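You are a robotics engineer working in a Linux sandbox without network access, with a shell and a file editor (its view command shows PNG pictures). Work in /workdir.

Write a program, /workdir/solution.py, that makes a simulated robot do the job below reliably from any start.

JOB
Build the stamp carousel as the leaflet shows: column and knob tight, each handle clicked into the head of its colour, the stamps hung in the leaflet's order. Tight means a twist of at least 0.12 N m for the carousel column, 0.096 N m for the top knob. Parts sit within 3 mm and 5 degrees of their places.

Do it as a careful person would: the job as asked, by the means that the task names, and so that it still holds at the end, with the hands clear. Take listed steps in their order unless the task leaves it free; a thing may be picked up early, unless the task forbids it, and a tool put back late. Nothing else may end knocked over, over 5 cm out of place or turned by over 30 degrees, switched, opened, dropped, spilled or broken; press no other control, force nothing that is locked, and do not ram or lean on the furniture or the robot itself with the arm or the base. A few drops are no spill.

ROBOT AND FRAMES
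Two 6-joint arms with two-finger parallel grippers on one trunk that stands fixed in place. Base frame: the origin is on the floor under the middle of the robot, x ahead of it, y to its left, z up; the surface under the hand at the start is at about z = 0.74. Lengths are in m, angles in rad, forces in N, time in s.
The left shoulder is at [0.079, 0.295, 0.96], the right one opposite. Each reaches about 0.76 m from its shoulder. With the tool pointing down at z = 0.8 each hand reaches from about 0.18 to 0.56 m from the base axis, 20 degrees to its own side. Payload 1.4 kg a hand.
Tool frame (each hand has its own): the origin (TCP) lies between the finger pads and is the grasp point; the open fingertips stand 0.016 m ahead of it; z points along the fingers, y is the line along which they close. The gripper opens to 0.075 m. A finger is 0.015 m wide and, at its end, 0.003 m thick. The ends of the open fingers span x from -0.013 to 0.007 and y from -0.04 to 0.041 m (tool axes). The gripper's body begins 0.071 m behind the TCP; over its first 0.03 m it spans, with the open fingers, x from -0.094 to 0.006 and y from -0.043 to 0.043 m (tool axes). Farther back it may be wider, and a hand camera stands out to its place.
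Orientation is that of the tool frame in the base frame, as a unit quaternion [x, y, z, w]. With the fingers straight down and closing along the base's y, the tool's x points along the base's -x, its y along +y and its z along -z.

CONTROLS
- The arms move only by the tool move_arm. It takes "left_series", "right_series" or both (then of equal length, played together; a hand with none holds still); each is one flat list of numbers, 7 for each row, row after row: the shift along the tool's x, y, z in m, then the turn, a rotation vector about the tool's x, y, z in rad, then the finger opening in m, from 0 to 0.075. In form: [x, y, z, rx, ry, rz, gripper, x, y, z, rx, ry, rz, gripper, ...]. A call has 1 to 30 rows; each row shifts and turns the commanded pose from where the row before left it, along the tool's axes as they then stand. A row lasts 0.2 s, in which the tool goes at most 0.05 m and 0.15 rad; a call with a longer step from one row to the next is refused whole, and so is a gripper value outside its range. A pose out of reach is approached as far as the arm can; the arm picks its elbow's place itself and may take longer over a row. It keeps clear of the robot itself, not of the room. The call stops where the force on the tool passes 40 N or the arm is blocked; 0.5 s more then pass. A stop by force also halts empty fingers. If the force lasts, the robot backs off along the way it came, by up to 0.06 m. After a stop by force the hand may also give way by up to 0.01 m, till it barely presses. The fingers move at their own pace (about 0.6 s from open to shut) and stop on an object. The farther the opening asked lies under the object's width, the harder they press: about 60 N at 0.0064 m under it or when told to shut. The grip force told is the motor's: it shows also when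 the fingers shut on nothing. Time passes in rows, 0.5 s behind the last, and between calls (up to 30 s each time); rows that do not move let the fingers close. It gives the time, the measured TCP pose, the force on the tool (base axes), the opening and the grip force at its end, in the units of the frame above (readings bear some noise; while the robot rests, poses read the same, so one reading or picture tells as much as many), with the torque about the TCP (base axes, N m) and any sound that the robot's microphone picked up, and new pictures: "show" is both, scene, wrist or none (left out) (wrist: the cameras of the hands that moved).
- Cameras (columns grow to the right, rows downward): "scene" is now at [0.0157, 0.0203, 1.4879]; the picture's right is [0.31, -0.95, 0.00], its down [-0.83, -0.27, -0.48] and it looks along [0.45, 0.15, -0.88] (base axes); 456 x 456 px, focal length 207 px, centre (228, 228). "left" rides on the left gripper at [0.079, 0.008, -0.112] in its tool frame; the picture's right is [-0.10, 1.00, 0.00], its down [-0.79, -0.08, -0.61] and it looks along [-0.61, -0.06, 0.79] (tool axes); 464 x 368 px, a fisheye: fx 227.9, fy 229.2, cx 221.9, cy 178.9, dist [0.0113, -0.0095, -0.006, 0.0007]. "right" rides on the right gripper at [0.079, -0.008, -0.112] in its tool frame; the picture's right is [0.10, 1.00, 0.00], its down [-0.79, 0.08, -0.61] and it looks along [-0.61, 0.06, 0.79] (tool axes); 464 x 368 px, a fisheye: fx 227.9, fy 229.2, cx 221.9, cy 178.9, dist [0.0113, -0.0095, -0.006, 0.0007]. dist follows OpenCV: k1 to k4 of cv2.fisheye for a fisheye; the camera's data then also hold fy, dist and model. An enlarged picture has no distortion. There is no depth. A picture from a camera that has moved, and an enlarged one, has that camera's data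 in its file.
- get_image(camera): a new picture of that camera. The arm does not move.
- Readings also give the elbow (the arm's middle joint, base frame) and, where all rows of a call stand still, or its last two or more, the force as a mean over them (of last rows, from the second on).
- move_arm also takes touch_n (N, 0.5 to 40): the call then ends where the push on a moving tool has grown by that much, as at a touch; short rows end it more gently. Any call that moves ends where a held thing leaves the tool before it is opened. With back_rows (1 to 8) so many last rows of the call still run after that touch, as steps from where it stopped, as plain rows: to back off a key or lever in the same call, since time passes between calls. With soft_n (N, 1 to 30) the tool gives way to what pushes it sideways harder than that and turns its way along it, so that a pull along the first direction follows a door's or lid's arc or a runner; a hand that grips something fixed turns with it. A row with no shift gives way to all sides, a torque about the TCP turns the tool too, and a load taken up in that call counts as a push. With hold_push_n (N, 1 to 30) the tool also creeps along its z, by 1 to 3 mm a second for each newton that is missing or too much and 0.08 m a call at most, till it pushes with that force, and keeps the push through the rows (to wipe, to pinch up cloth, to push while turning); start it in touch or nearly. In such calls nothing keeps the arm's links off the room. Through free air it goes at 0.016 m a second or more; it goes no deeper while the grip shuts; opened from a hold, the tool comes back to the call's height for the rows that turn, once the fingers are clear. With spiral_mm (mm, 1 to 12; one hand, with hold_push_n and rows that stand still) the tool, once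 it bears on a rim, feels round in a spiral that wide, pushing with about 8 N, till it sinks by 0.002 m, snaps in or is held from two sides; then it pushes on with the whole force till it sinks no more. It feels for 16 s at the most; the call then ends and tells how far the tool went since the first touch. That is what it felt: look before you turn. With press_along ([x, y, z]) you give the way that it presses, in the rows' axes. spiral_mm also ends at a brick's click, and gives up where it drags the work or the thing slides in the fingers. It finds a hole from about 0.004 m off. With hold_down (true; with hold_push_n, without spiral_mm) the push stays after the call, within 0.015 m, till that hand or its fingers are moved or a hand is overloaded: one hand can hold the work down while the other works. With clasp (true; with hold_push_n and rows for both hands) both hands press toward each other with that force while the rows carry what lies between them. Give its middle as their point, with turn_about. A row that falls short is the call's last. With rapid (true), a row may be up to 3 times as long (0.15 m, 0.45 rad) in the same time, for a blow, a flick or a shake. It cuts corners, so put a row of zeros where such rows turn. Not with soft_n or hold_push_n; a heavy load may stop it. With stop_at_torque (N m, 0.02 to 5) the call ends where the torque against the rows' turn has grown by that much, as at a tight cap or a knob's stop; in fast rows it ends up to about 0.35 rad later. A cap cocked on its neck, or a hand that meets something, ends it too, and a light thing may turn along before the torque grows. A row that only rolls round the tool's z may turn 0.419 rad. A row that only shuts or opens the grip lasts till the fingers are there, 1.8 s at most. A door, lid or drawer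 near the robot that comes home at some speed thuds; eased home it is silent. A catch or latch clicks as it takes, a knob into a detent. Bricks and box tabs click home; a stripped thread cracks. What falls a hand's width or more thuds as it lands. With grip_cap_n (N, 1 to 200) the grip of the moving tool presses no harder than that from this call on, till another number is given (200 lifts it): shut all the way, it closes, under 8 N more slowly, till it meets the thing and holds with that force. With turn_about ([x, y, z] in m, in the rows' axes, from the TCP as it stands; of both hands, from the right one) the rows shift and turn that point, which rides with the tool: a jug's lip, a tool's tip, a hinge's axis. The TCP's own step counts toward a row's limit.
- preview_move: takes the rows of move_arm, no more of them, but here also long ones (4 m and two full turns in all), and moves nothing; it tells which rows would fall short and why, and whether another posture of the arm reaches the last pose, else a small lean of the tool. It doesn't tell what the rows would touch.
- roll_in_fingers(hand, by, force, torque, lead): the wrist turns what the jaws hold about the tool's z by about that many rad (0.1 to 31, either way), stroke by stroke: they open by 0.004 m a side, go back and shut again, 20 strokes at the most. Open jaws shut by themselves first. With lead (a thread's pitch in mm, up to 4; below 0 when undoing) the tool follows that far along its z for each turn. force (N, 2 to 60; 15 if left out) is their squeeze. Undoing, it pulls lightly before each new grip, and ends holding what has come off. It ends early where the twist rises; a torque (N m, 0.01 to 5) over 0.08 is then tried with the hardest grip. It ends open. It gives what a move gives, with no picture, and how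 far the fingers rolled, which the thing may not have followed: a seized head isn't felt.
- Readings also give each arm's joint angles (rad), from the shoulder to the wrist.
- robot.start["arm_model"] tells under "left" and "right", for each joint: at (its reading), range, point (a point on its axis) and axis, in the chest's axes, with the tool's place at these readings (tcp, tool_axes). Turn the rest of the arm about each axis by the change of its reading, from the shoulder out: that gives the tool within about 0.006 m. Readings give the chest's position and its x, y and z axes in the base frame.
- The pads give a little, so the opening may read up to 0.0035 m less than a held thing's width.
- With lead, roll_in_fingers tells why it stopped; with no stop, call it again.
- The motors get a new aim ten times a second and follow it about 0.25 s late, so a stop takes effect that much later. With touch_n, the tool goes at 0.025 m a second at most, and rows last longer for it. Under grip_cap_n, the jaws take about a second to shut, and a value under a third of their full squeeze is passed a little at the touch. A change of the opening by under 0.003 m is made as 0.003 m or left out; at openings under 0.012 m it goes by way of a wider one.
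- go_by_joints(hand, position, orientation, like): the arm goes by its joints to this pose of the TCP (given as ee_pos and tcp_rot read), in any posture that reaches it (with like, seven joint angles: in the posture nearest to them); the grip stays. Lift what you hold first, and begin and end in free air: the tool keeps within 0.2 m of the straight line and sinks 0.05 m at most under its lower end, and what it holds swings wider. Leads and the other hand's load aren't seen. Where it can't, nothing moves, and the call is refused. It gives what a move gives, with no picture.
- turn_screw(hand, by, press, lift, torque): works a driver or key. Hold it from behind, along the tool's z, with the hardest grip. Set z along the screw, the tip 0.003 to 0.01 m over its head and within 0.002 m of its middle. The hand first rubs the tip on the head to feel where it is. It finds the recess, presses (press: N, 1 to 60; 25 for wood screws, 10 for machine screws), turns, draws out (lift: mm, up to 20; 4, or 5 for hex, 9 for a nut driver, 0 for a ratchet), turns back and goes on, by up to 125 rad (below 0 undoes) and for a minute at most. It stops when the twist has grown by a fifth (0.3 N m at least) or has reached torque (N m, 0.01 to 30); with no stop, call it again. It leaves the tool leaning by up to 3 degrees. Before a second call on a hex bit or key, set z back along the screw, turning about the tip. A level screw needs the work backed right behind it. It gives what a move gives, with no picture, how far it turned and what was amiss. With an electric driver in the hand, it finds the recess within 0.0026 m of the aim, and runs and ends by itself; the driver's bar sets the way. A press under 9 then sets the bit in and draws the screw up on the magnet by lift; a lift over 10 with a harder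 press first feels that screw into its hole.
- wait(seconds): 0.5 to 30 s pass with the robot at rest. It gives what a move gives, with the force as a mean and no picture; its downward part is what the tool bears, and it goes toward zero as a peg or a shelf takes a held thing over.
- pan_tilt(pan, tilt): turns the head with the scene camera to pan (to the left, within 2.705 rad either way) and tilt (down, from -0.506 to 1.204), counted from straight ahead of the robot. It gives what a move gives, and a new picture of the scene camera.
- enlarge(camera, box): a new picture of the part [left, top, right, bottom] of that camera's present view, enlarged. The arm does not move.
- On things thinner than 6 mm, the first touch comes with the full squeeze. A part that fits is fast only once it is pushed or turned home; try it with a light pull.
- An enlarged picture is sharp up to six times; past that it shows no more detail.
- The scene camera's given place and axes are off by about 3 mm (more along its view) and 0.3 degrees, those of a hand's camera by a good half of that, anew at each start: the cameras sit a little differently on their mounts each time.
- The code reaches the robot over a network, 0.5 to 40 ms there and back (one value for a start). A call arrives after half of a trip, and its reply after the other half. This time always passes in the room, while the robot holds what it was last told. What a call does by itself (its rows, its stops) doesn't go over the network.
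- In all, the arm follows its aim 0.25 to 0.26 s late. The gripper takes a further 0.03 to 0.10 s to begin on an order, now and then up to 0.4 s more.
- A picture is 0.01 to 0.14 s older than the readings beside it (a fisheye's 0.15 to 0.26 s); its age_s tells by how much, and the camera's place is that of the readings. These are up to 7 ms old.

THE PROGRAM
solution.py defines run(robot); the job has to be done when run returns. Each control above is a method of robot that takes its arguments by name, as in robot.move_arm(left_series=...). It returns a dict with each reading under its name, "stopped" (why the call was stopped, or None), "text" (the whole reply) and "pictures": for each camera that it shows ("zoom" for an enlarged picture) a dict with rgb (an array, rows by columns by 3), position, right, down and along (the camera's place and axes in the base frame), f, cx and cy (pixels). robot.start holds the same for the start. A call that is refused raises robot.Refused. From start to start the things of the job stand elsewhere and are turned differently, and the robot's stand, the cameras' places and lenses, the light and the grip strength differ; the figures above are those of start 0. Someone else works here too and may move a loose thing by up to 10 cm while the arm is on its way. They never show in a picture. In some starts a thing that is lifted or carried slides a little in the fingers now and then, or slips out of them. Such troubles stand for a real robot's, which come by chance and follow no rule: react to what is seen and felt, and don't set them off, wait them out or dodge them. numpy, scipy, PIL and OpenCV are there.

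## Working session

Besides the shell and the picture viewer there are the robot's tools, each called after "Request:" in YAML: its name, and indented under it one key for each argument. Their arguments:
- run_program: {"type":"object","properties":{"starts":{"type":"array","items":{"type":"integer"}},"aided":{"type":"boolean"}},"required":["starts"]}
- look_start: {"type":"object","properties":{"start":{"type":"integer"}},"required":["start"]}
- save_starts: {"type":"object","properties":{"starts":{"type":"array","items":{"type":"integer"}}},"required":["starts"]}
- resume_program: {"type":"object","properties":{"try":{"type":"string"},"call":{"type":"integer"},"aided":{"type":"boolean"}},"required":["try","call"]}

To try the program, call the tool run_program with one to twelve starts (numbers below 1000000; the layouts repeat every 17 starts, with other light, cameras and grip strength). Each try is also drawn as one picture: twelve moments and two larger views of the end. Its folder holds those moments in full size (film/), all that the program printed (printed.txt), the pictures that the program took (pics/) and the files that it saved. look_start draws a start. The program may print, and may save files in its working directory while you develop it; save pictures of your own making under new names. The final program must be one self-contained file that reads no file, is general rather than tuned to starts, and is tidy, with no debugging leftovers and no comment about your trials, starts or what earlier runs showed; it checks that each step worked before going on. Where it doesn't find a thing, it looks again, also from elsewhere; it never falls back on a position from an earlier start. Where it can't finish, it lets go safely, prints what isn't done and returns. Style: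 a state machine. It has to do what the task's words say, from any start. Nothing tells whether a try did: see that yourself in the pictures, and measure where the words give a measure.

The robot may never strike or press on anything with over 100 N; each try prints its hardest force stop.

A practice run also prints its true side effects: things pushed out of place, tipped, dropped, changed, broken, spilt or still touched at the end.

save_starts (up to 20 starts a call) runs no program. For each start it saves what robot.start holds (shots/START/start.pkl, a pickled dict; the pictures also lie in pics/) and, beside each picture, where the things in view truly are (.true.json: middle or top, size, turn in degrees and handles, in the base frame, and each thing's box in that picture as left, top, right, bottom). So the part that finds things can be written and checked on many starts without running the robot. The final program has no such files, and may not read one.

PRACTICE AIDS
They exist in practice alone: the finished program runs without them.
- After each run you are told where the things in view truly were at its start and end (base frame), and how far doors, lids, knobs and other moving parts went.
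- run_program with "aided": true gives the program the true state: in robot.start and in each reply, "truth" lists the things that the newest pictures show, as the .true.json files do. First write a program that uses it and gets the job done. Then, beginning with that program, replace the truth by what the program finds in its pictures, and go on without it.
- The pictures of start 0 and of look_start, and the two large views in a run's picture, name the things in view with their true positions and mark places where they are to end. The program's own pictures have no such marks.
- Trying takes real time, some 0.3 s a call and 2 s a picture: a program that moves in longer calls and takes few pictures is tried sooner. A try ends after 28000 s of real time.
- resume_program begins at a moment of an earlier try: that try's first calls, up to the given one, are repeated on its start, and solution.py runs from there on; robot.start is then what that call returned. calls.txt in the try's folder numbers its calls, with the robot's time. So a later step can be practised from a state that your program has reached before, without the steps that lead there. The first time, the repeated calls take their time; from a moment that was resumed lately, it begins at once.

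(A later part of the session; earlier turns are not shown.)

```bash
cd /workdir/dev; wc -l src/*.py; cat ed.py; cat build.py; cat src/45_hands.py
```

```text
   201 src/10_geometry.py
   190 src/15_shapes.py
   254 src/20_vision.py
   194 src/25_finding.py
   236 src/30_arm.py
   282 src/35_planning.py
   175 src/40_eyes.py
   315 src/45_hands.py
   362 src/50_job.py
  2209 total
def path(f): return '/workdir/dev/src/'+f.split('/')[-1]
def sub(f,a,b):
    s=open(path(f)).read();assert s.count(a)==1,(f,s.count(a),a);open(path(f),'w').write(s.replace(a,b))
def between(f,a,b,new):
    s=open(path(f)).read();assert s.count(a)==1,(f,s.count(a),a);i=s.index(a);j=s.index(b,i+1) if b else len(s)
    open(path(f),'w').write(s[:i]+new+s[j:])
import glob,sys
s=''.join(open(f).read().rstrip('\n')+'\n\n\n' for f in sorted(glob.glob('/workdir/dev/src/*.py'))).rstrip('\n')+'\n'
open('/workdir/dev/lib.py','w').write(s)
if len(sys.argv)>1: open('/workdir/solution.py','w').write(s)
# ---------------------------------------------------------------- taking and putting

PARKED = {'left': np.array([0.55, -0.1, 1.75, 1.35, 0, 0]), 'right': np.array([-0.55, -0.1, 1.75, 1.35, 0, 0])}

# Tool poses to look from: x, y (for the left arm), z, heading, lean and sideways lean.
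FIRST_LOOKS = ((0.36, 0.3, 0.9, 0, 0, 0), (0.36, 0.15, 0.87, 1.0, 0, 0.3), (0.4, 0.02, 0.9, -1.1, 0.1, -0.2),
               (0.33, 0.12, 0.88, -0.3, -0.25, 0.45), (0.42, 0.12, 0.89, 0, 0.75, 0), (0.38, 0.2, 0.86, -1.3, 0.4, 0))
SECOND_LOOKS = ((0.46, 0.4, 0.95, -1.4, 0, 0), (0.42, 0.12, 0.96, 0.3, 0, 0), (0.47, 0.2, 0.95, -1.2, 0, 0))

# Where a hole is felt for, along the line of sight and across it. A part that misses tends to slide away from the camera.
FEELING = np.array([(0, 0), (-2, 0), (-0.5, 0), (-4, 0), (2, 0), (-1, 1), (-1, -1), (4, 0)]) / 1000

# The force in N with which a part is borne; the foot is only lightened, to slide easily.
WEIGHTS = {COLUMN: 1.8, WHEEL: 1.2, FOOT: 8.0}


class Hands(Eyes):
    """The skills of which the job is made."""

    def __init__(self, robot):
        super().__init__(robot)
        self.heading, self.aloft, self.way_out = None, False, []

    def use(self, arm):
        """Make this the arm at work, and park the other."""
        for other in self.arms:
            if other is not arm and np.abs(other.a - PARKED[other.side]).max() > 0.15:
                known = self.room.ground is not None
                other.move(other.paced(self.room.route(other, PARKED[other.side], other.grip) if known else [PARKED[other.side]]))
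        self.arm = arm

    def travel(self, tool, opening=None):
        arm = self.arm
        arm.cal.use(arm.cal.x)
        goal = arm.joints_for(tool, 0.0)
        if np.isnan(goal).any():
            raise Setback('a pose is out of reach of the %s arm' % arm.side)
        self.way_out = []
        if self.held:
            corners = self.room.route(arm, goal, arm.opening, [skin_balls(self.held.shape, self.hold)], [self.held])
            arm.move(arm.paced(corners, 0.022, 0.1))
        else:
            arm.move(arm.paced(self.room.route(arm, goal, opening or arm.grip)), opening)

    def viewpoints(self, arm, looks):
        """Go to each of these poses that is free, in turn."""
        self.use(arm)
        s = 1 if arm.side == 'left' else -1
        for x, y, z, heading, lean, aside in looks:
            out = np.arctan2(s * y - SHOULDER[arm.side][1], x - SHOULDER[arm.side][0])
            tool = pose(rot(s * aside * bearing(out)) @ tool_axes(out + s * heading, lean), (x, s * y, z))
            if not np.isnan(arm.joints_for(tool)).any() and self.room.gap(tool[None], hand_balls(0.075))[0] > 0.025:
                self.travel(tool, 0.075)
                yield

    def calibrate(self, arm):
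        for _ in self.viewpoints(arm, FIRST_LOOKS):
            self.look((40, 40, 20, 20, 12)[min(len(arm.cal.sightings), 4)])

    def survey(self):
        """Bring the whole room up to date with the head's camera."""
        self.use(None)
        plan = self.plan_view(View(self.robot.pan_tilt(pan=0.15, tilt=0.95)['pictures']['scene']))
        self.seek(plan, self.confirm(plan))

    def scout(self):
        """Look for the missing parts with the hands' cameras."""
        for arm in self.arms:
            for _ in self.viewpoints(arm, SECOND_LOOKS):
                self.seek(self.plan_view(self.look()), self.room.missing())
                if not self.room.missing():
                    return

    def take(self, part, grasp, heading=None):
        """Close the fingers on a part, after a look at it from close by."""
        arm, planned = grasp.arm, part.T
        self.use(arm)
        if heading is None:
            heading = self.room.rate(grasp, part, planned).argmax()
        G, self.grasp = grasp.tool(HEADINGS[heading]), grasp
        self.travel(backed(planned @ G, grasp.back), grasp.opening)
        if self.sight(part, [self.look()]) < (0.4 if part.shape is COLUMN else 0.55):
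            part.misses.append(planned)
            raise Setback('the %s is not where it was' % part.name)
        if apart(part.shape, part.T, planned) > 0.004 and self.room.rate(grasp, part, part.T)[heading] < -4:
            raise Setback('the %s lies otherwise than was thought' % part.name)
        tool, tips = part.T @ G, 0.012 * UP
        self.way_out = [backed(tool, grasp.back)]
        above = backed(tool, grasp.back - 0.025)
        arm.move(arm.line(above))
        arm.settle(above, tips)
        arm.move(arm.line(tool, step=0.004), least=1)
        arm.settle(tool, tips)
        arm.set_grip(0.0, grip_cap_n=200)
        if abs(arm.opening + 0.0015 - grasp.width) > 0.003:
            if arm.opening < 0.002:
                part.misses.append(part.T)
                part.built = part.shape is FOOT
            raise Setback('the fingers did not close well on the %s' % part.name)
        self.held, self.heading, self.hold = part, heading, inv(arm.T) @ part.T
        at, axis = carry(self.hold, grasp.height * UP), self.hold[:3, 2]
        self.hold = moved(self.hold, np.r_[0, -at[1], 0, swing(axis, unit(axis * [1, 0, 1]))], at)
        part.misses = []

    def pick(self, part, grasp):
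        if self.held is not part:
            self.take(part, grasp)
        arm = self.arm
        arm.weight, self.aloft = WEIGHTS.get(part.shape, 0.0), True
        arm.move(arm.line(shifted(arm.T, RISE), step=0.005), least=1)
        self.way_out = []

    def release(self, T=None):
        """Let go of the held part, which is then at T, and draw the hand back."""
        arm, part = self.arm, self.held
        arm.weight = 0.0
        arm.follow([arm.a], dwell=1)
        part.T = arm.T @ self.hold if T is None else T
        self.held, self.aloft, self.way_out = None, False, [backed(arm.T, self.grasp.back)]
        arm.set_grip(self.grasp.opening, grip_cap_n=200)
        arm.move(arm.line(self.way_out[0], partly=True), least=1)
        self.way_out = []

    def spun(self, goal, way=RISE):
        """The goal for the held part, turned about its own axis as suits the arm best."""
        merit = self.room.rate(self.grasp, self.held, goal, way)
        if merit.max() == -np.inf:
            raise Setback('the %s cannot be put there' % self.held.name)
        return goal @ pose(rot(UP * (HEADINGS[merit.argmax()] - HEADINGS[self.heading])))

    def carry_to(self, T):
        """Bring the held part to the pose T and look at it there."""
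        self.travel(T @ inv(self.hold))
        self.way_out = [self.arm.T]
        return self.look()

    def has_slid(self):
        """Whether the part sits in the fingers too far from how it was taken for a fine fit."""
        return apart(self.held.shape, self.hold, inv(self.grasp.tool(HEADINGS[self.heading]))) > 0.012

    def put(self, goal, checked=True):
        """Set the held part down on the table."""
        part, arm, goal = self.held, self.arm, self.spun(goal)
        view = self.carry_to(shifted(goal, RISE))
        try:
            self.check_hold([view])
        except Setback:
            if checked:
                raise
        if self.has_slid():
            goal = shifted(part.T, (TABLE - part.shape.lowest(part.T)) * UP)
        arm.follow(arm.line(shifted(goal, -0.001 * UP) @ inv(self.hold), step=0.004))
        self.release(shifted(goal, flat(carry(arm.T @ self.hold, part.shape.bulb) - carry(goal, part.shape.bulb))))
        if self.sight(part, [self.look()]) < (0.4 if part.shape is COLUMN else 0.55):
            part.T = None
            raise Setback('the %s did not stay where it was put' % part.name)

    def drag(self, part, grasp, heading, site):
        """Slide a heavy part over the table."""
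        self.take(part, grasp, heading)
        arm, start, way = self.arm, self.arm.T, flat(site - part.place)
        arm.weight = WEIGHTS[part.shape]
        arm.follow([arm.a])
        for share in np.linspace(0, 1, int(norm(way) / 0.03) + 2)[1:]:
            arm.move(arm.line(shifted(start, share * way + 0.001 * UP), step=0.004), least=1, force=2 * unit(way))
        self.release(pose(p=flat(carry(arm.T @ self.hold, self.grasp.height * UP)) + TABLE * UP))
        self.sight(part, [self.look()])

    def height_on(self, base):
        return carry(inv(base.T) @ self.arm.T, self.hold[:3, 3])[2]

    def lower(self, base, height, force=0.0):
        """Move the held part along the axis of another to a height on it, and tell how far over that it stays."""
        arm, now = self.arm, self.arm.T @ self.hold
        goal = turned(now, swing(now[:3, 2], base.T[:3, 2]), now[:3, 3])
        goal[:3, 3] = carry(base.T, height * UP)
        arm.follow(arm.line(goal @ inv(self.hold), self.hold[:3, 3], 0.0025), force=-force * UP)
        return self.height_on(base) - height

    def aim_at(self, base, height):
        """Correct the held part and the part under it, unless the wheel hides that, by a close-up of where they will meet."""
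        part, view, box = self.held, self.look(), 0.022 * SQUARE
        views = [view, self.enlarged(view, np.vstack([part.place + box, carry(base.T, (height - 0.02) * UP) + box]))]
        self.check_hold(views)
        if self.has_slid():
            raise Setback('the %s has slid in the fingers' % part.name)
        if part.shape is not WHEEL and self.sight(base, views) < 0.5:
            base.misses.append(base.T)
            raise Setback('the %s is not where it was' % base.name)
        base.misses = []

    def enter(self, base, clear, mouth, depth=0.004):
        """Bring the held part over another, which it clears and then meets at these heights, and find the way into or onto it."""
        arm = self.arm
        self.travel(self.spun(base.T @ pose(p=mouth * UP), (clear - mouth) * UP) @ pose(p=(clear - mouth) * UP) @ inv(self.hold))
        self.way_out = [arm.T]
        for attempt, (along, across) in enumerate(FEELING):
            if attempt % 2 == 0:
                if attempt:
                    self.lower(base, mouth + 0.005)
                self.aim_at(base, clear)
            self.lower(base, mouth + 0.005)
            sight = flat(unit(carry(base.T, mouth * UP) - arm.camera[:3, 3]))
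            aside = along * sight + across * np.cross(UP, unit(sight))
            there = arm.take_aim(self.hold[:3, 3], carry(base.T, (mouth - 0.001) * UP) + aside)
            arm.follow(np.linspace(arm.a, there, 4)[1:])
            if self.lower(base, mouth - depth, 1.0) < depth / 2:
                self.aloft = False
                return
            if 0.001 < self.height_on(base) - mouth < 0.0045:
                self.rehold(base, mouth)
        raise Setback('the %s does not go onto the %s' % (self.held.name, base.name))

    def twist(self, base, to, pitch=0.0, force=0.0):
        """Turn the hand about the axis of a part till the wrist is at an angle; gives the torque that it met."""
        arm, now = self.arm, self.arm.T @ self.hold
        by = arm.cal.x[Calibration.OFFSET][5] + to - arm.a[5]
        turns = np.linspace(0, by, int(abs(by) / 0.13) + 2)[1:, None]
        start = turned(now, swing(now[:3, 2], UP), now[:3, 3])
        poses = pose(rot(turns * UP) @ start[:3, :3], flat(base.place) + (now[2, 3] + pitch * turns / (2 * np.pi)) * UP)
        path = arm.joints_for(poses @ inv(self.hold), 0.0)
        if np.isnan(path).any():
            raise Setback('the hand cannot turn round the %s' % base.name)
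        return np.sign(by) * arm.follow(path, force=-force * UP)[0][5] * STIFFNESS[5] / 1.15

    def rehold(self, base, height):
        """Take it as known that the held part is at this height on another."""
        self.hold = inv(self.arm.T) @ shifted(self.arm.T @ self.hold, (height - self.height_on(base)) * UP)

    def engage(self, base, start, pitch):
        """Press the held part down till it bears on the start of its thread, and turn it in before it is first let go."""
        if not any(self.lower(base, start - beyond, 3.0) > beyond / 2 for beyond in (0.003, 0.008, 0.016)):
            self.held.built = False
            raise Setback('the %s meets no thread' % self.held.name)
        self.rehold(base, start)
        self.twist(base, -1.85, pitch, 2.0)

    def screw(self, base, seat, pitch, turns, squeeze, torque):
        """Turn the held part clockwise, stroke by stroke, till it withstands a torque at three more angles of the wrist.

        The fingers squeeze only so hard that they slip before anything is strained."""
        arm, proofs, strokes = self.arm, 0, int(1.7 * turns) + 2
        for stroke in range(strokes + 16):
            start, *stops = ((1.85, 0.9, 0.0, -0.9, -1.85), (-1.0, -1.3), (0.2, -0.1), (1.4, 1.1))[proofs]
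            height, arm.weight = max(self.height_on(base), seat), 0.0
            arm.set_grip(self.grasp.opening + 0.002, grip_cap_n=200)
            self.twist(base, start)
            self.lower(base, height)
            arm.set_grip(0.0, grip_cap_n=min(squeeze * 1.2 ** max(stroke - strokes - proofs, 0), 200))
            if arm.opening < self.grasp.width - 0.005:
                self.held.built = False
                raise Setback('the %s is no longer between the fingers' % self.held.name)
            self.rehold(base, height)
            proofs = proofs + 1 if any(self.twist(base, stop, pitch, 2.0) > torque for stop in stops) else 0
            if proofs == 4:
                return
        raise Setback('the %s does not get tight' % self.held.name)

    def hang(self, wheel, slot):
        """Slide the held stamp's neck into a slot of the wheel."""
        arm, stamp = self.arm, self.held
        spin = inv(hanging(wheel, slot)) @ self.spun(hanging(wheel, slot), way_off(wheel, slot))

        def tool_at(out, up):
            return hanging(wheel, slot, out, up) @ spin @ inv(self.hold)

        self.travel(tool_at(0.1, 0.011))
        self.way_out = [arm.T]
        self.look()
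        for _ in range(4):
            arm.move(arm.line(tool_at(0.089, 0.011)))
            view = self.look()
            if self.sight(wheel, [view]) < 0.5:
                raise Setback('the wheel is not where it was')
            self.check_hold([view, self.enlarged(view, stamp.place - 0.03 * UP + 0.03 * SQUARE)])
            if self.has_slid():
                raise Setback('the %s has slid in the fingers' % stamp.name)
            neck = carry(self.hold, 0.04 * UP)
            arm.move(arm.line(tool_at(0.084, 0.011), step=0.003), least=1)
            arm.settle(tool_at(0.084, 0.011), neck)
            arm.follow(arm.line(tool_at(HANG, 0.008), step=0.002))
            if carry(inv(hanging(wheel, slot)) @ arm.T, neck)[0] < 0.006:
                self.way_out.insert(0, arm.T)
                return
        raise Setback('the %s does not go into its slot' % stamp.name)

    def seat(self, wheel, slot):
        """Lower the ball of the held stamp, whose neck is in a slot, onto its place on the wheel."""
        arm, stamp, neck = self.arm, self.held, carry(self.hold, 0.04 * UP)
        rest = seated(arm.T @ self.hold, hanging(wheel, slot), 0.0)
        over = shifted(rest, 0.005 * UP) @ inv(self.hold)
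        arm.follow(arm.line(over, step=0.002))
        arm.settle(over, neck)
        arm.follow(arm.line(shifted(over, -0.006 * UP), step=0.002))
        stamp.built = True
        self.release(shifted(rest, flat(carry(arm.T, neck) - carry(rest, 0.04 * UP))))

    def get_clear(self, allowed):
        """After a setback: back out of whatever the hand was doing, and set down what it still holds."""
        arm, part = self.arm, self.held
        if part and self.aloft and arm.opening < 0.002:
            self.release()
            part.T = None
        elif part and not self.aloft:
            self.release()
        elif not part and self.way_out:
            arm.set_grip(self.grasp.opening)
        while self.way_out:
            arm.follow(arm.line(self.way_out.pop(0), partly=True))
        if self.held:
            places = [(merit - 2 * (k > 0), T) for k, tilt in enumerate(part.shape.tilts)
                      for merit, T in self.room.places(part, tilt, lambda: self.room.rate(self.grasp, part, part.T.copy()).max(), allowed)]
            if not places:
                raise Setback('no place to set the %s down' % part.name)
            self.put(best_first(places)[0][1], checked=False)
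```

```bash
cd /workdir/dev; cat src/50_job.py
```

```text
# ---------------------------------------------------------------- the job

State = Enum('State', 'LOOK CALIBRATE CHOOSE CLEAR_SITE SLIDE_FOOT MOUNT TIGHTEN JOIN PRESS HANG RECOVER END')

# For the parts of the stand, in the leaflet's order: what each goes onto, the heights on that at which it is clear,
# meets it and is home, and the leans with which it may be held.
MOUNTS = {'column': ('foot', 0.042, 0.0343, 0.022, [0]), 'wheel': ('column', 0.149, 0.13, 0.095, range(-30, 41, 10)),
          'collar': ('column', 0.149, 0.13, 0.119, range(-20, 41, 10)), 'knob': ('column', 0.15, 0.142, 0.13, [0])}

# For the threaded parts: the height at which the thread takes, its pitch and its turns, and the squeeze at which
# the fingers slip a good way over the torque asked for.
THREADS = {'column': (0.027, 0.00125, 4, 50), 'knob': (0.1383, 0.001, 6, 16)}
PROOF_TORQUE = 0.18

JOIN_LEANS, HANG_LEANS = np.radians([50, 52.5, 55, 57.5, 60]), np.radians(range(-40, 51, 10))
PRESS_LEANS, PRESS_FORCES, FIRM_PUSH = np.radians(range(-30, 41, 10)), (8, 14, 19, 24, 28, 32), 24


class Job(Hands):
    """The state machine. Each state does one step, checks it and gives the next state; a setback leads to RECOVER."""

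    MOST_STEPS, MOST_SETBACKS = 400, 7

    def __init__(self, robot):
        super().__init__(robot)
        self.state, self.left, self.part, self.colour = State.LOOK, self.arms[0], None, None
        self.site, self.tight, self.first_slot = None, set(), None
        self.moves, self.reseats, self.setbacks = Counter(), Counter(), Counter()

    def run(self):
        for _ in range(self.MOST_STEPS):
            if self.state is not State.END:
                self.state = self.step()
        self.let_go()
        print('Not done: ' + ', '.join(self.undone()) if self.undone() else 'The stamp carousel is built.')

    def step(self):
        try:
            return getattr(self, 'on_' + self.state.name.lower())()
        except Exception as trouble:
            print('Setback:', trouble)
            self.setbacks[self.undone()[0] if self.undone() else None] += 1
            return State.RECOVER if max(self.setbacks.values()) < self.MOST_SETBACKS + 4 else State.END

    def undone(self):
        """The names of the parts that are not in their places yet, in the leaflet's order."""
        names = [*MOUNTS, *(colour + ' stamp' for colour in ORDER)]
        return [name for name in names if name not in self.room.parts or not self.room[name].built
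                or name in THREADS and name not in self.tight or self.ill_seated(self.room[name])]

    def ill_seated(self, part):
        if part.shape is not STAMP or self.reseats[part] > 1:
            return False
        return apart(STAMP, part.T, hanging(self.room['wheel'], self.first_slot + ORDER.index(part.colour))) > 0.0023

    def let_go(self):
        """Leave the hands empty and clear of the work, as far as that can be."""
        with suppress(Setback, self.robot.Refused):
            if self.held:
                T = self.arm.T @ self.hold
                room = self.room.gap(shifted(T, -np.arange(0, 0.3, 0.003)[:, None] * UP), skin_balls(self.held.shape), [self.held])
                self.arm.follow(self.arm.line(shifted(self.arm.T, -0.003 * np.argmax(room < 0.001) * UP), partly=True))
                self.release()
            self.use(None)

    # choosing places

    def site_costs(self, P):
        """How much trouble it is to build at each point."""
        room, foot = self.room, self.room['foot'].place
        out = flat(P - SHOULDER['left'])
        cost = 4 * norm(flat(P - foot)) + 8 * np.maximum(0.26 - P[:, 1], 0) + 40 * np.maximum(np.abs(norm(out) - 0.335) - 0.035, 0)
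        for part in room.loose():
            if part.shape is not WHEEL:
                way = np.min([norm(flat(P + t * (foot - P) - end)) for t in np.linspace(0, 1, 9) for end in carry(part.T, part.shape.ends)], 0)
                near = np.minimum(norm(flat(P - part.place)), norm(flat(P + 0.06 * unit(out) - part.place)))
                cost += np.maximum(way < 0.08, (part.shape is not COLUMN) * np.clip((0.16 - near) / 0.04, 0, 1))
        heavy = [room['wheel'].item, room['block'].item]
        on_way = np.min([room.space(flat(P + t * (foot - P)), heavy, [0.002]) for t in np.linspace(0, 1, 9)], 0)
        lacks = [min(0.066, room.space(flat(foot), heavy, [0.002]) - 0.001) - on_way,
                 0.13 - room.space(P, [room['leaflet'].item, *room.fences]),
                 min(0.06, room.inland(foot)) - room.inland(P), norm(out) - 0.41]
        return cost + sum((lack > 0) * (5 + 300 * lack) for lack in lacks)

    def ghost(self):
        return CAROUSEL, pose(p=self.site + TABLE * UP)

    def allowed(self, P, clear=0.14):
        """Whether parts may be put at these points: off the foot's way, and neither under nor behind the carousel."""
        if self.site is None:
            return np.ones(len(P), bool)
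        return ((beside(P, self.room['foot'].place, self.site) > 0.1) & (norm(P - self.site) > clear)
                & ((beside(P, self.site, 1.25 * self.site) > 0.1) | (clear < 0.14)))

    def in_the_way(self):
        """The loose parts that lie on the foot's way, or that could hardly be taken once the carousel stands."""
        room, found = self.room, []
        sliding = norm(flat(room['foot'].place - self.site)) > 0.012
        for part in room.loose():
            distance = norm(flat(part.place - self.site))
            if part.shape is WHEEL or distance > 0.3 and not sliding:
                continue
            if sliding and beside(carry(part.T, part.shape.skin), room['foot'].place, self.site).min() < 0.067:
                found.append(part)
            elif part.shape is not COLUMN and distance < 0.25 and self.moves[part] < 2:
                with room.fenced(self.ghost()):
                    grasps = room.grasps(self.arms, part, part.T, LEANS[::2])
                if distance < 0.11 or not grasps or grasps[0][0] < -1.6:
                    found.append(part)
        return found

    def plan_shift(self, part, picks, places, least=-np.inf):
        """The best pair of a rated grasp and a rated place for a part, after its merit."""
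        best = least, None, None
        for value, T in places if picks else ():
            if value + (picks[0][0] - 0.4) / 2 > best[0]:
                merit, grasp = self.room.match(picks, part, T, 2 * (best[0] - value))
                if grasp:
                    best = value + merit / 2, grasp, T
        return best

    def shift(self, part, grasp, T):
        self.moves[part] += 1
        self.pick(part, grasp)
        self.put(T)

    def improve(self, part, worth, least):
        """Move a part to, or toward, a place where its worth is more than least; tells whether it did."""
        room, tilt = self.room, part.shape.tilts[0]
        picks = room.grasps(self.arms, part, part.T)
        places = room.places(part, tilt, worth, lambda P: self.allowed(P, 0.1 if part.shape is COLUMN else 0.14))
        best = self.plan_shift(part, picks, places, least)
        if best[0] < -4.5 and places and places[0][0] > best[0] + 2:
            puts = best_first([entry for _, T in places[:3] for entry in room.grasps(self.arms, part, T)])
            for tilt in {0.0, part.shape.tilts[-1]} & set(part.shape.tilts):
                rest = part.shape.resting(tilt, 0)
                usable = best_first(sorted(puts, key=lambda entry: -entry[0] - entry[1].ease(rest))[:12])
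                stops = room.places(part, tilt, lambda: room.match(usable, part, part.T)[0] / 2 + places[0][0] - 1, self.allowed)
                best = max(best, self.plan_shift(part, picks, stops, best[0]), key=lambda entry: entry[0])
        if best[1]:
            self.shift(part, *best[1:])
        return bool(best[1])

    def ready(self, part, puts):
        """The best of these rated grasps with which to take a part; None if it was moved to a better place instead."""
        if not puts:
            raise Setback('no way to put the %s in its place' % part.name)
        merit, grasp = self.room.match(puts, part, part.T)
        least = merit + 0.3 + self.moves[part] / 2
        if least < puts[0][0] - 1.0 and self.improve(part, lambda: self.room.match(puts[:8], part, part.T)[0], least):
            return None
        if grasp is None:
            raise Setback('no way to take the %s' % part.name)
        return grasp

    def hangs(self, colour):
        """The slot for a stamp, and the rated grasps with which it can be hung there."""
        wheel, stamp = self.room['wheel'], self.room.parts.get(colour + ' stamp') or Part(colour, STAMP, colour)
        if self.first_slot is None:
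            out = flat(wheel.place - SHOULDER['left']) @ wheel.T[:3, :3]
            self.first_slot = round(np.arctan2(out[1], out[0]) * 3 / np.pi)
        slot = self.first_slot + ORDER.index(colour)
        return slot, self.room.grasps(self.arms, stamp, hanging(wheel, slot), HANG_LEANS, way_off(wheel, slot))

    def fits(self, head, handle):
        """The rated grasps with which a handle can be stood in its head."""
        return self.room.grasps(self.arms, handle, head.T @ pose(p=PEG_HOME * UP), JOIN_LEANS)

    def presses(self, handle, T):
        """The rated grasps with which a handle that stands at T can be pressed down."""
        return self.room.grasps(self.arms, handle, T, PRESS_LEANS, push=FIRM_PUSH)

    # the states

    def on_look(self):
        self.survey()
        if self.room.ground is None:
            if sum(part.T is None for part in self.room.parts.values()) > 4:
                raise Setback('too little of the kit is to be seen')
            self.room.stake_out()
        if not all(arm.cal.sightings for arm in self.arms):
            return State.CALIBRATE
        if self.room.missing():
            self.scout()
        return State.CHOOSE

    def on_calibrate(self):
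        for arm in self.arms[::-1]:
            if not arm.cal.sightings:
                self.calibrate(arm)
            if not arm.cal.sightings:
                raise Setback('the %s hand cannot tell where it is' % arm.side)
        return State.LOOK

    def on_choose(self):
        room, undone = self.room, self.undone()
        if not undone or self.setbacks[undone[0]] >= self.MOST_SETBACKS:
            return State.END
        name, self.colour = undone[0], undone[0].split()[0]
        needed = [part for part in room.missing() if part.name.startswith(self.colour) or part.shape in (FOOT, WHEEL, BLOCK, LEAFLET)]
        if not self.setbacks[name]:
            room.shunned = []
        if needed:
            needed[0].misses = []
            raise Setback('the %s is nowhere to be seen' % needed[0].name)
        if name == 'column' and not room[name].built:
            if self.site is None:
                P = np.vstack([flat(room['foot'].place), room.grid()])
                self.site = P[np.argmin(self.site_costs(P) + 0.3 * (np.arange(len(P)) > 0))]
            if self.in_the_way():
                return State.CLEAR_SITE
            if norm(flat(room['foot'].place - self.site)) > 0.012:
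                return State.SLIDE_FOOT
        if name in room.parts:
            self.part = room[name]
            return State.HANG if name not in MOUNTS else State.TIGHTEN if self.part.built else State.MOUNT
        head, handle = room.halves(self.colour)
        return State.PRESS if apart(HANDLE, handle.T, head.T @ pose(p=PEG_HOME * UP)) < 0.009 else State.JOIN

    def on_clear_site(self):
        room, best = self.room, (-np.inf, None)
        for part in sorted(self.in_the_way(), key=lambda part: (part.shape is COLUMN, self.moves[part])):
            picks = room.grasps(self.arms, part, part.T)
            leans = JOIN_LEANS[::2] if part.shape is HANDLE else [0.0]
            later = [(0.0, Grasp(arm, part.shape, 0, lean)) for arm in self.arms[:1 + (part.shape in (HEAD, HANDLE))] for lean in leans]
            plain = [(-1.0, Grasp(arm, part.shape, 0, lean + (part.shape is HANDLE) * np.pi / 2)) for arm in self.arms for lean in (0, 0.5, -0.5)]
            with room.fenced(self.ghost()):
                places = room.places(part, part.shape.tilts[0], lambda: room.match(later + plain, part, part.T)[0], self.allowed)
            best = max(best, (*self.plan_shift(part, picks, places), part), key=lambda entry: entry[0])
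            if best[0] > -2.5:
                break
        if best[1]:
            self.shift(best[3], *best[1:3])
        elif not self.improve(part, lambda: room.match(later, part, part.T)[0], -np.inf):
            raise Setback('no way to clear a place for the carousel')
        return State.LOOK

    def on_slide_foot(self):
        room, foot = self.room, self.room['foot']
        stops = [shifted(foot.T, t * flat(self.site - foot.place)) for t in (0, 0.5, 1)]
        grasps = [Grasp(self.left, FOOT, 0, lean) for lean in np.radians(range(-20, 56, 5))]
        merits = np.array([np.min([room.rate(grasp, foot, T) for T in stops], 0) for grasp in grasps])
        if merits.max() == -np.inf:
            raise Setback('no way to slide the foot')
        k, heading = np.unravel_index(merits.argmax(), merits.shape)
        self.drag(foot, grasps[k], heading, self.site)
        return State.LOOK

    def on_mount(self):
        room, part = self.room, self.part
        base, clear, mouth, seat, leans = MOUNTS[part.name]
        base = room[base]
        grasp = self.ready(part, room.grasps([self.left], part, base.T @ pose(p=seat * UP), np.radians(leans), (clear - seat) * UP))
        if grasp is None:
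            return State.LOOK
        self.pick(part, grasp)
        self.enter(base, clear, mouth)
        part.built = True
        if part.name in THREADS:
            self.engage(base, *THREADS[part.name][:2])
            return State.TIGHTEN
        home = any(self.lower(base, seat - 0.001, force) < 0.0035 for force in (1, 3, 5, 8))
        if self.lower(base, seat - 0.006) < 0.0025:
            part.built, self.aloft = False, True
            raise Setback('the %s meets no seat' % part.name)
        self.release(seated(self.arm.T @ self.hold, base.T, seat))
        if self.sight(part, [self.look()]) < 0.5 and not home:
            raise Setback('the %s is not home' % part.name)
        return State.LOOK

    def on_tighten(self):
        part, (base, _, _, seat, _) = self.part, MOUNTS[self.part.name]
        base = self.room[base]
        if self.held is not part:
            self.take(part, Grasp(self.left, part.shape, 0, 0.0))
        self.screw(base, seat, *THREADS[part.name][1:], PROOF_TORQUE)
        self.tight.add(part.name)
        self.release(seated(self.arm.T @ self.hold, base.T, seat))
        return State.LOOK

    def on_join(self):
        room = self.room
        head, handle = room.halves(self.colour)
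        hangs, stamp = self.hangs(self.colour)[1][:6], Part('', STAMP, self.colour)
        picks = {(grasp.arm, grasp.grip, grasp.lean): merit for merit, grasp in room.grasps(self.arms, handle, handle.T, JOIN_LEANS)}

        def worth():
            joins = [merit + max(picks.get((grasp.arm, grasp.grip, grasp.lean), -2.2), -2.2)
                     for merit, grasp in self.fits(head, handle)]
            merit = max(joins, default=-np.inf) + max(room.match(hangs, stamp, head.T)[0] - hangs[0][0], -2.6)
            presses = self.presses(handle, shifted(head.T, PEG_HOME * UP + 0.01 * unit(head.place)))
            return merit + min(max((press for press, grasp in presses if grasp.grip < 2), default=-np.inf) + 1.5, 0)

        if not hangs:
            raise Setback('no way to hang the %s stamp' % self.colour)
        least = worth() + 0.5 + self.moves[head] / 2 if slant(head.T) < 0.2 and head.T[2, 3] < TABLE + 0.003 else -np.inf
        if least < -3.5 and self.improve(head, worth, least):
            return State.LOOK
        grasp = self.ready(handle, self.fits(head, handle))
        if grasp is None:
            return State.LOOK
        self.pick(handle, grasp)
        for arm in self.arms:
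            arm.clicked = False
        self.enter(head, PEG_CLEAR, PEG_MEETS)
        self.lower(head, PEG_HOME + 0.001, 1.0)
        self.release(head.T @ pose(p=(PEG_HOME + 0.0015) * UP))
        return State.LOOK

    def on_press(self):
        room = self.room
        head, handle = room.halves(self.colour)
        puts = self.hangs(self.colour)[1]
        steep = [(merit, grasp) for merit, grasp in puts if grasp.grip == 0 and abs(grasp.lean) < 0.4]
        onward = room.match(steep, Part('', STAMP, self.colour), head.T, puts[0][0] - 0.9)[1] if steep else None
        grasps = self.presses(handle, handle.T)
        if not (onward or grasps):
            self.moves[head] -= 4
            if self.improve(handle, lambda: 0.0, -np.inf):
                return State.LOOK
            raise Setback('no way to press the %s home' % handle.name)
        self.take(handle, Grasp(onward.arm, HANDLE, 0, onward.lean, FIRM_PUSH) if onward else grasps[0][1])
        with suppress(Setback):
            for force in PRESS_FORCES:
                if not any(arm.clicked for arm in self.arms):
                    self.lower(head, PEG_HOME, force)
        if not any(arm.clicked for arm in self.arms) and self.setbacks[self.colour + ' stamp'] < 3:
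            raise Setback('the %s did not click' % handle.name)
        self.part = self.held = room.join(self.colour)
        self.hold = self.hold @ pose(p=-PEG_HOME * UP)
        if onward:
            self.grasp = onward
            return State.HANG
        self.release(head.T)
        return State.LOOK

    def on_hang(self):
        stamp, wheel = self.part, self.room['wheel']
        slot, puts = self.hangs(self.colour)
        if stamp.built and puts:
            self.reseats[stamp] += 1
            self.take(stamp, puts[0][1])
        else:
            grasp = self.grasp if self.held is stamp else self.ready(stamp, puts)
            if grasp is None:
                return State.LOOK
            self.pick(stamp, grasp)
            self.hang(wheel, slot)
        self.seat(wheel, slot)
        return State.LOOK

    def on_recover(self):
        if self.arm:
            self.room.shunned.append(self.arm.T)
            self.get_clear(self.allowed)
        if not self.room['column'].built:
            self.site = None
        return State.LOOK


def run(robot):
    Job(robot).run()
```

```bash
cd /workdir/dev; cat src/40_eyes.py
```

```text
# ---------------------------------------------------------------- keeping track of the table

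LEVEL = [0.004, 0.004, 1e-4, 1e-3, 1e-3, 0.08]
SQUARE = np.array([(1, 1, 0), (1, -1, 0), (-1, 1, 0), (-1, -1, 0)])

# The least merit at which a part counts as found in a plan view.
SURE = {COLUMN: 0.28, KNOB: 0.55}


class Eyes:
    """Brings the room up to date from pictures. One arm is at work at a time, and holds one part at the most."""

    def __init__(self, robot):
        self.robot, self.room = robot, Room()
        self.arms = [Arm(robot, side) for side in ('left', 'right')]
        self.arm = self.held = self.grasp = self.hold = None

    def others(self, skip=()):
        if self.held:
            self.held.T = self.arm.T @ self.hold
        return self.room.items(skip)

    def enlarged(self, view, P):
        """An enlarged picture that shows these points."""
        by_hand, uv = view.dist is not None, view.project(P) + 0.5
        half = np.clip(np.ptp(uv, axis=0).max(), view.size[0] / 5.5, view.size.min()) / 2
        middle = np.clip((uv.min(0) + uv.max(0)) / 2, half, view.size - half)
        box = [float(v) for v in (*(middle - half), *(middle + half))]
        zoom = View(self.robot.enlarge(camera=self.arm.side if by_hand else 'scene', box=box)['pictures']['zoom'])
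        zoom.T = view.T @ inv(view.told) @ zoom.told
        if by_hand:
            zoom.mask_hand(self.arm.T, self.arm.opening)
        return zoom

    def plan_view(self, view):
        tiles = [(x, y, 0.75) + 0.15 * SQUARE for x in (0.33, 0.62) for y in (-0.28, -0.02, 0.24, 0.5)]
        if self.room['leaflet'].T is None:
            tiles.append((0.7, 0.15, 0.85) + 0.3 * SQUARE)
        return Plan([view] + [self.enlarged(view, tile) for tile in tiles if view.shows(view.project(tile.mean(0)))])

    def follow_wheel(self, plan):
        """Refine the pose of the wheel, which has play on the column and tips toward the stamps that it bears."""
        wheel, stamps = self.room['wheel'], self.room.hung()
        if stamps:
            M, support, _ = fit([plan], [part.item for part in (wheel, *stamps)], carry(wheel.T, WHEEL.middle),
                                np.repeat([1e-4, 0.05], 3), self.room.items([wheel, *stamps]), (6, 4, 2, 2))
            for part in (wheel, *stamps) if support > 0.5 and slant(M @ wheel.T) < 0.08 else ():
                part.T = M @ part.T

    def follow_carousel(self, plan):
        """Refine the pose of what is built, and strike off stamps that no longer hang on it."""
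        room, foot, stamps = self.room, self.room['foot'], self.room.hung()
        self.follow_wheel(plan)
        if self.sight(foot, [plan]) < 0.5 and self.sight(foot, [plan], 0.11) < 0.5:
            return
        turns = [turned(np.eye(4), UP * k * np.pi / 3, foot.place) for k in range(6)]
        M = max(turns, key=lambda M: sum(plan.shows_bulb(stamp, M @ stamp.T) for stamp in stamps))
        for part in room.group(foot):
            part.T = M @ part.T
        self.follow_wheel(plan)
        for stamp in stamps:
            if plan.shows_bulb(stamp, stamp.T):
                stamp.T = fit([plan], [stamp.item], stamp.place, LEVEL, room.items([stamp]), (6, 4, 2, 2))[0] @ stamp.T
            else:
                stamp.T, stamp.built = None, False

    def confirm(self, plan):
        """The parts that the plan view doesn't show where they were thought to be."""
        room, unseen = self.room, []
        begun = len(room.group(room['foot'])) > 1
        if begun:
            self.follow_carousel(plan)
        for part in room.parts.values():
            if part.T is None:
                unseen.append(part)
            elif not (part.shape is LEAFLET or part.built and begun):
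                others = room.items([part])
                merit, T = plan.judge(*part.item, others, plan.paint_of(part))
                if merit * part.trust(T) < SURE.get(part.shape, 0.5) or plan.stacked(part.shape, T, others)[2, 3] > T[2, 3]:
                    unseen.append(part)
                elif apart(part.shape, T, part.T) > 0.0015 or part.shape is WHEEL:
                    part.T = T
        return unseen

    def paired(self, plan, part):
        """Whether a head or a handle is found with the handle standing in the head, where each hides much of the other."""
        if part.shape not in (HEAD, HANDLE):
            return False
        head, handle = self.room.halves(part.colour)
        merit, T = plan.find(Part('', STAMP, part.colour), self.room.items([head, handle]))
        if merit < 0.57 or slant(T) > 0.1:
            return False
        head.T, handle.T = T, T @ pose(p=(PEG_HOME + 0.001) * UP)
        return True

    def seek(self, plan, parts):
        """Find these parts in a plan view; one that isn't found keeps its pose only if that is out of sight."""
        room, parts = self.room, [part for part in parts if not self.paired(plan, part)]
        for item in room.items(parts) + room.fences:
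            plan.claim(*item)
        while parts:
            others, part = room.items(parts), parts.pop(0)
            holes = [room['block'].T @ pose(p=(x, y, 0.006)) for x, y, _, _ in BLOCK.marks
                     if part.shape is HANDLE and room['block'].T is not None]
            merit, T = plan.find(part, others, holes)
            if merit > SURE.get(part.shape, 0.45):
                part.T = T
                plan.claim(*part.item)
            elif part.T is not None and (plan.hidden(part, others) < 0.15 or part.trust(part.T) < 1):
                part.T = None

    def look(self, reach=0):
        """Take a picture with the hand, and correct the arm by the things that it shows."""
        arm, unfit = self.arm, [self.room['leaflet'], self.room['column'], self.held]
        view = View(arm.picture(), arm.camera)
        view.mask_hand(arm.T, arm.opening)
        anchors, others = self.others(unfit), [part.item for part in unfit if part and part.T is not None]
        support, info, T = locate(view, anchors, others, reach)
        if support < 0.65 and not reach:
            wide = locate(view, anchors, others, 12)
            support, info, T = wide if wide[0] > support + 0.15 else (support, info, T)
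        if support > 0.5:
            arm.cal.learn(arm.q, arm.aim - arm.q, T, info)
            arm.cal.base = T @ inv(arm.camera) @ arm.cal.base
        view.T = arm.camera
        return view

    def sight(self, part, views, reach=0.015):
        """Refine the pose of a part that is at rest, and tell how well the pictures bear it out."""
        group = self.room.group(part)
        plain = [member for member in group if member.shape is not COLUMN and member is not self.held] or group
        others, lead = self.others(plain), max(plain, key=lambda member: member.shape.radius)
        if lead.shape is COLUMN:
            starts = [(0.006, np.linspace(-0.06, 0.06, 13), others, 0.0005)]
        else:
            starts = [None, (reach, np.linspace(-0.5, 0.5, 15), others, max(0.0012, reach / 40))]
        best = 0.3, np.eye(4)
        for start in starts:
            M = search(views, *lead.item, *start)[1] @ inv(lead.T) if start else np.eye(4)
            fine, support, _ = fit(views, [(member.shape, M @ member.T) for member in plain], carry(M, lead.place), LEVEL,
                                   others, (2, 2) if lead.shape is COLUMN else (6, 4, 2, 2))
            if support > best[0] + 0.1:
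                best = support, fine @ M
            if support > 0.72:
                break
        for member in group:
            member.T = best[1] @ member.T
        return best[0]

    def check_hold(self, views):
        """Refine the pose of the held part in the hand. Its depth is kept unless it has clearly slid."""
        part, tool = self.held, self.arm.T
        others, about = self.others([part]), carry(part.T, self.grasp.height * UP)

        def refit(T, depth, tilt):
            M, support, _ = fit(views, [(part.shape, T)], about, [0.003, 0.002, depth, 0.003, tilt, 0.003], others,
                                (10, 8, 5, 3, 2, 2), tool[:3, :3])
            return support, M @ T

        support, T = refit(part.T, 0.002, 0.05)
        if support < 0.7:
            slides = np.array([x * tool[:3, 0] + z * tool[:3, 2] for x in np.linspace(-0.012, 0.012, 25) for z in np.linspace(-0.012, 0.018, 21)])
            tilts = [turned(part.T, tilt * tool[:3, 1], about) for tilt in np.linspace(-0.5, 0.5, 21)]
            matches = np.array([sum(view.match(part.shape, tilted, slides, others) for view in views) for tilted in tilts])
            k, j = np.unravel_index(matches.argmax(), matches.shape)
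            wide = refit(shifted(tilts[k], slides[j]), 0.002, 0.05)
            support, T = wide if wide[0] > support + 0.15 else (support, T)
        M = T @ inv(part.T)
        if abs((carry(M, about) - about) @ tool[:3, 2]) < 0.0018 and norm(rotvec(M[:3, :3])) * part.shape.length < 0.0012:
            kept = refit(part.T, 0.00005, 0.003)
            support, T = kept if kept[0] > support - 0.1 else (support, T)
        if support < 0.35:
            raise Setback('the %s is not in the fingers as it was' % part.name)
        part.T, self.hold = T, inv(tool) @ T
        return support
```

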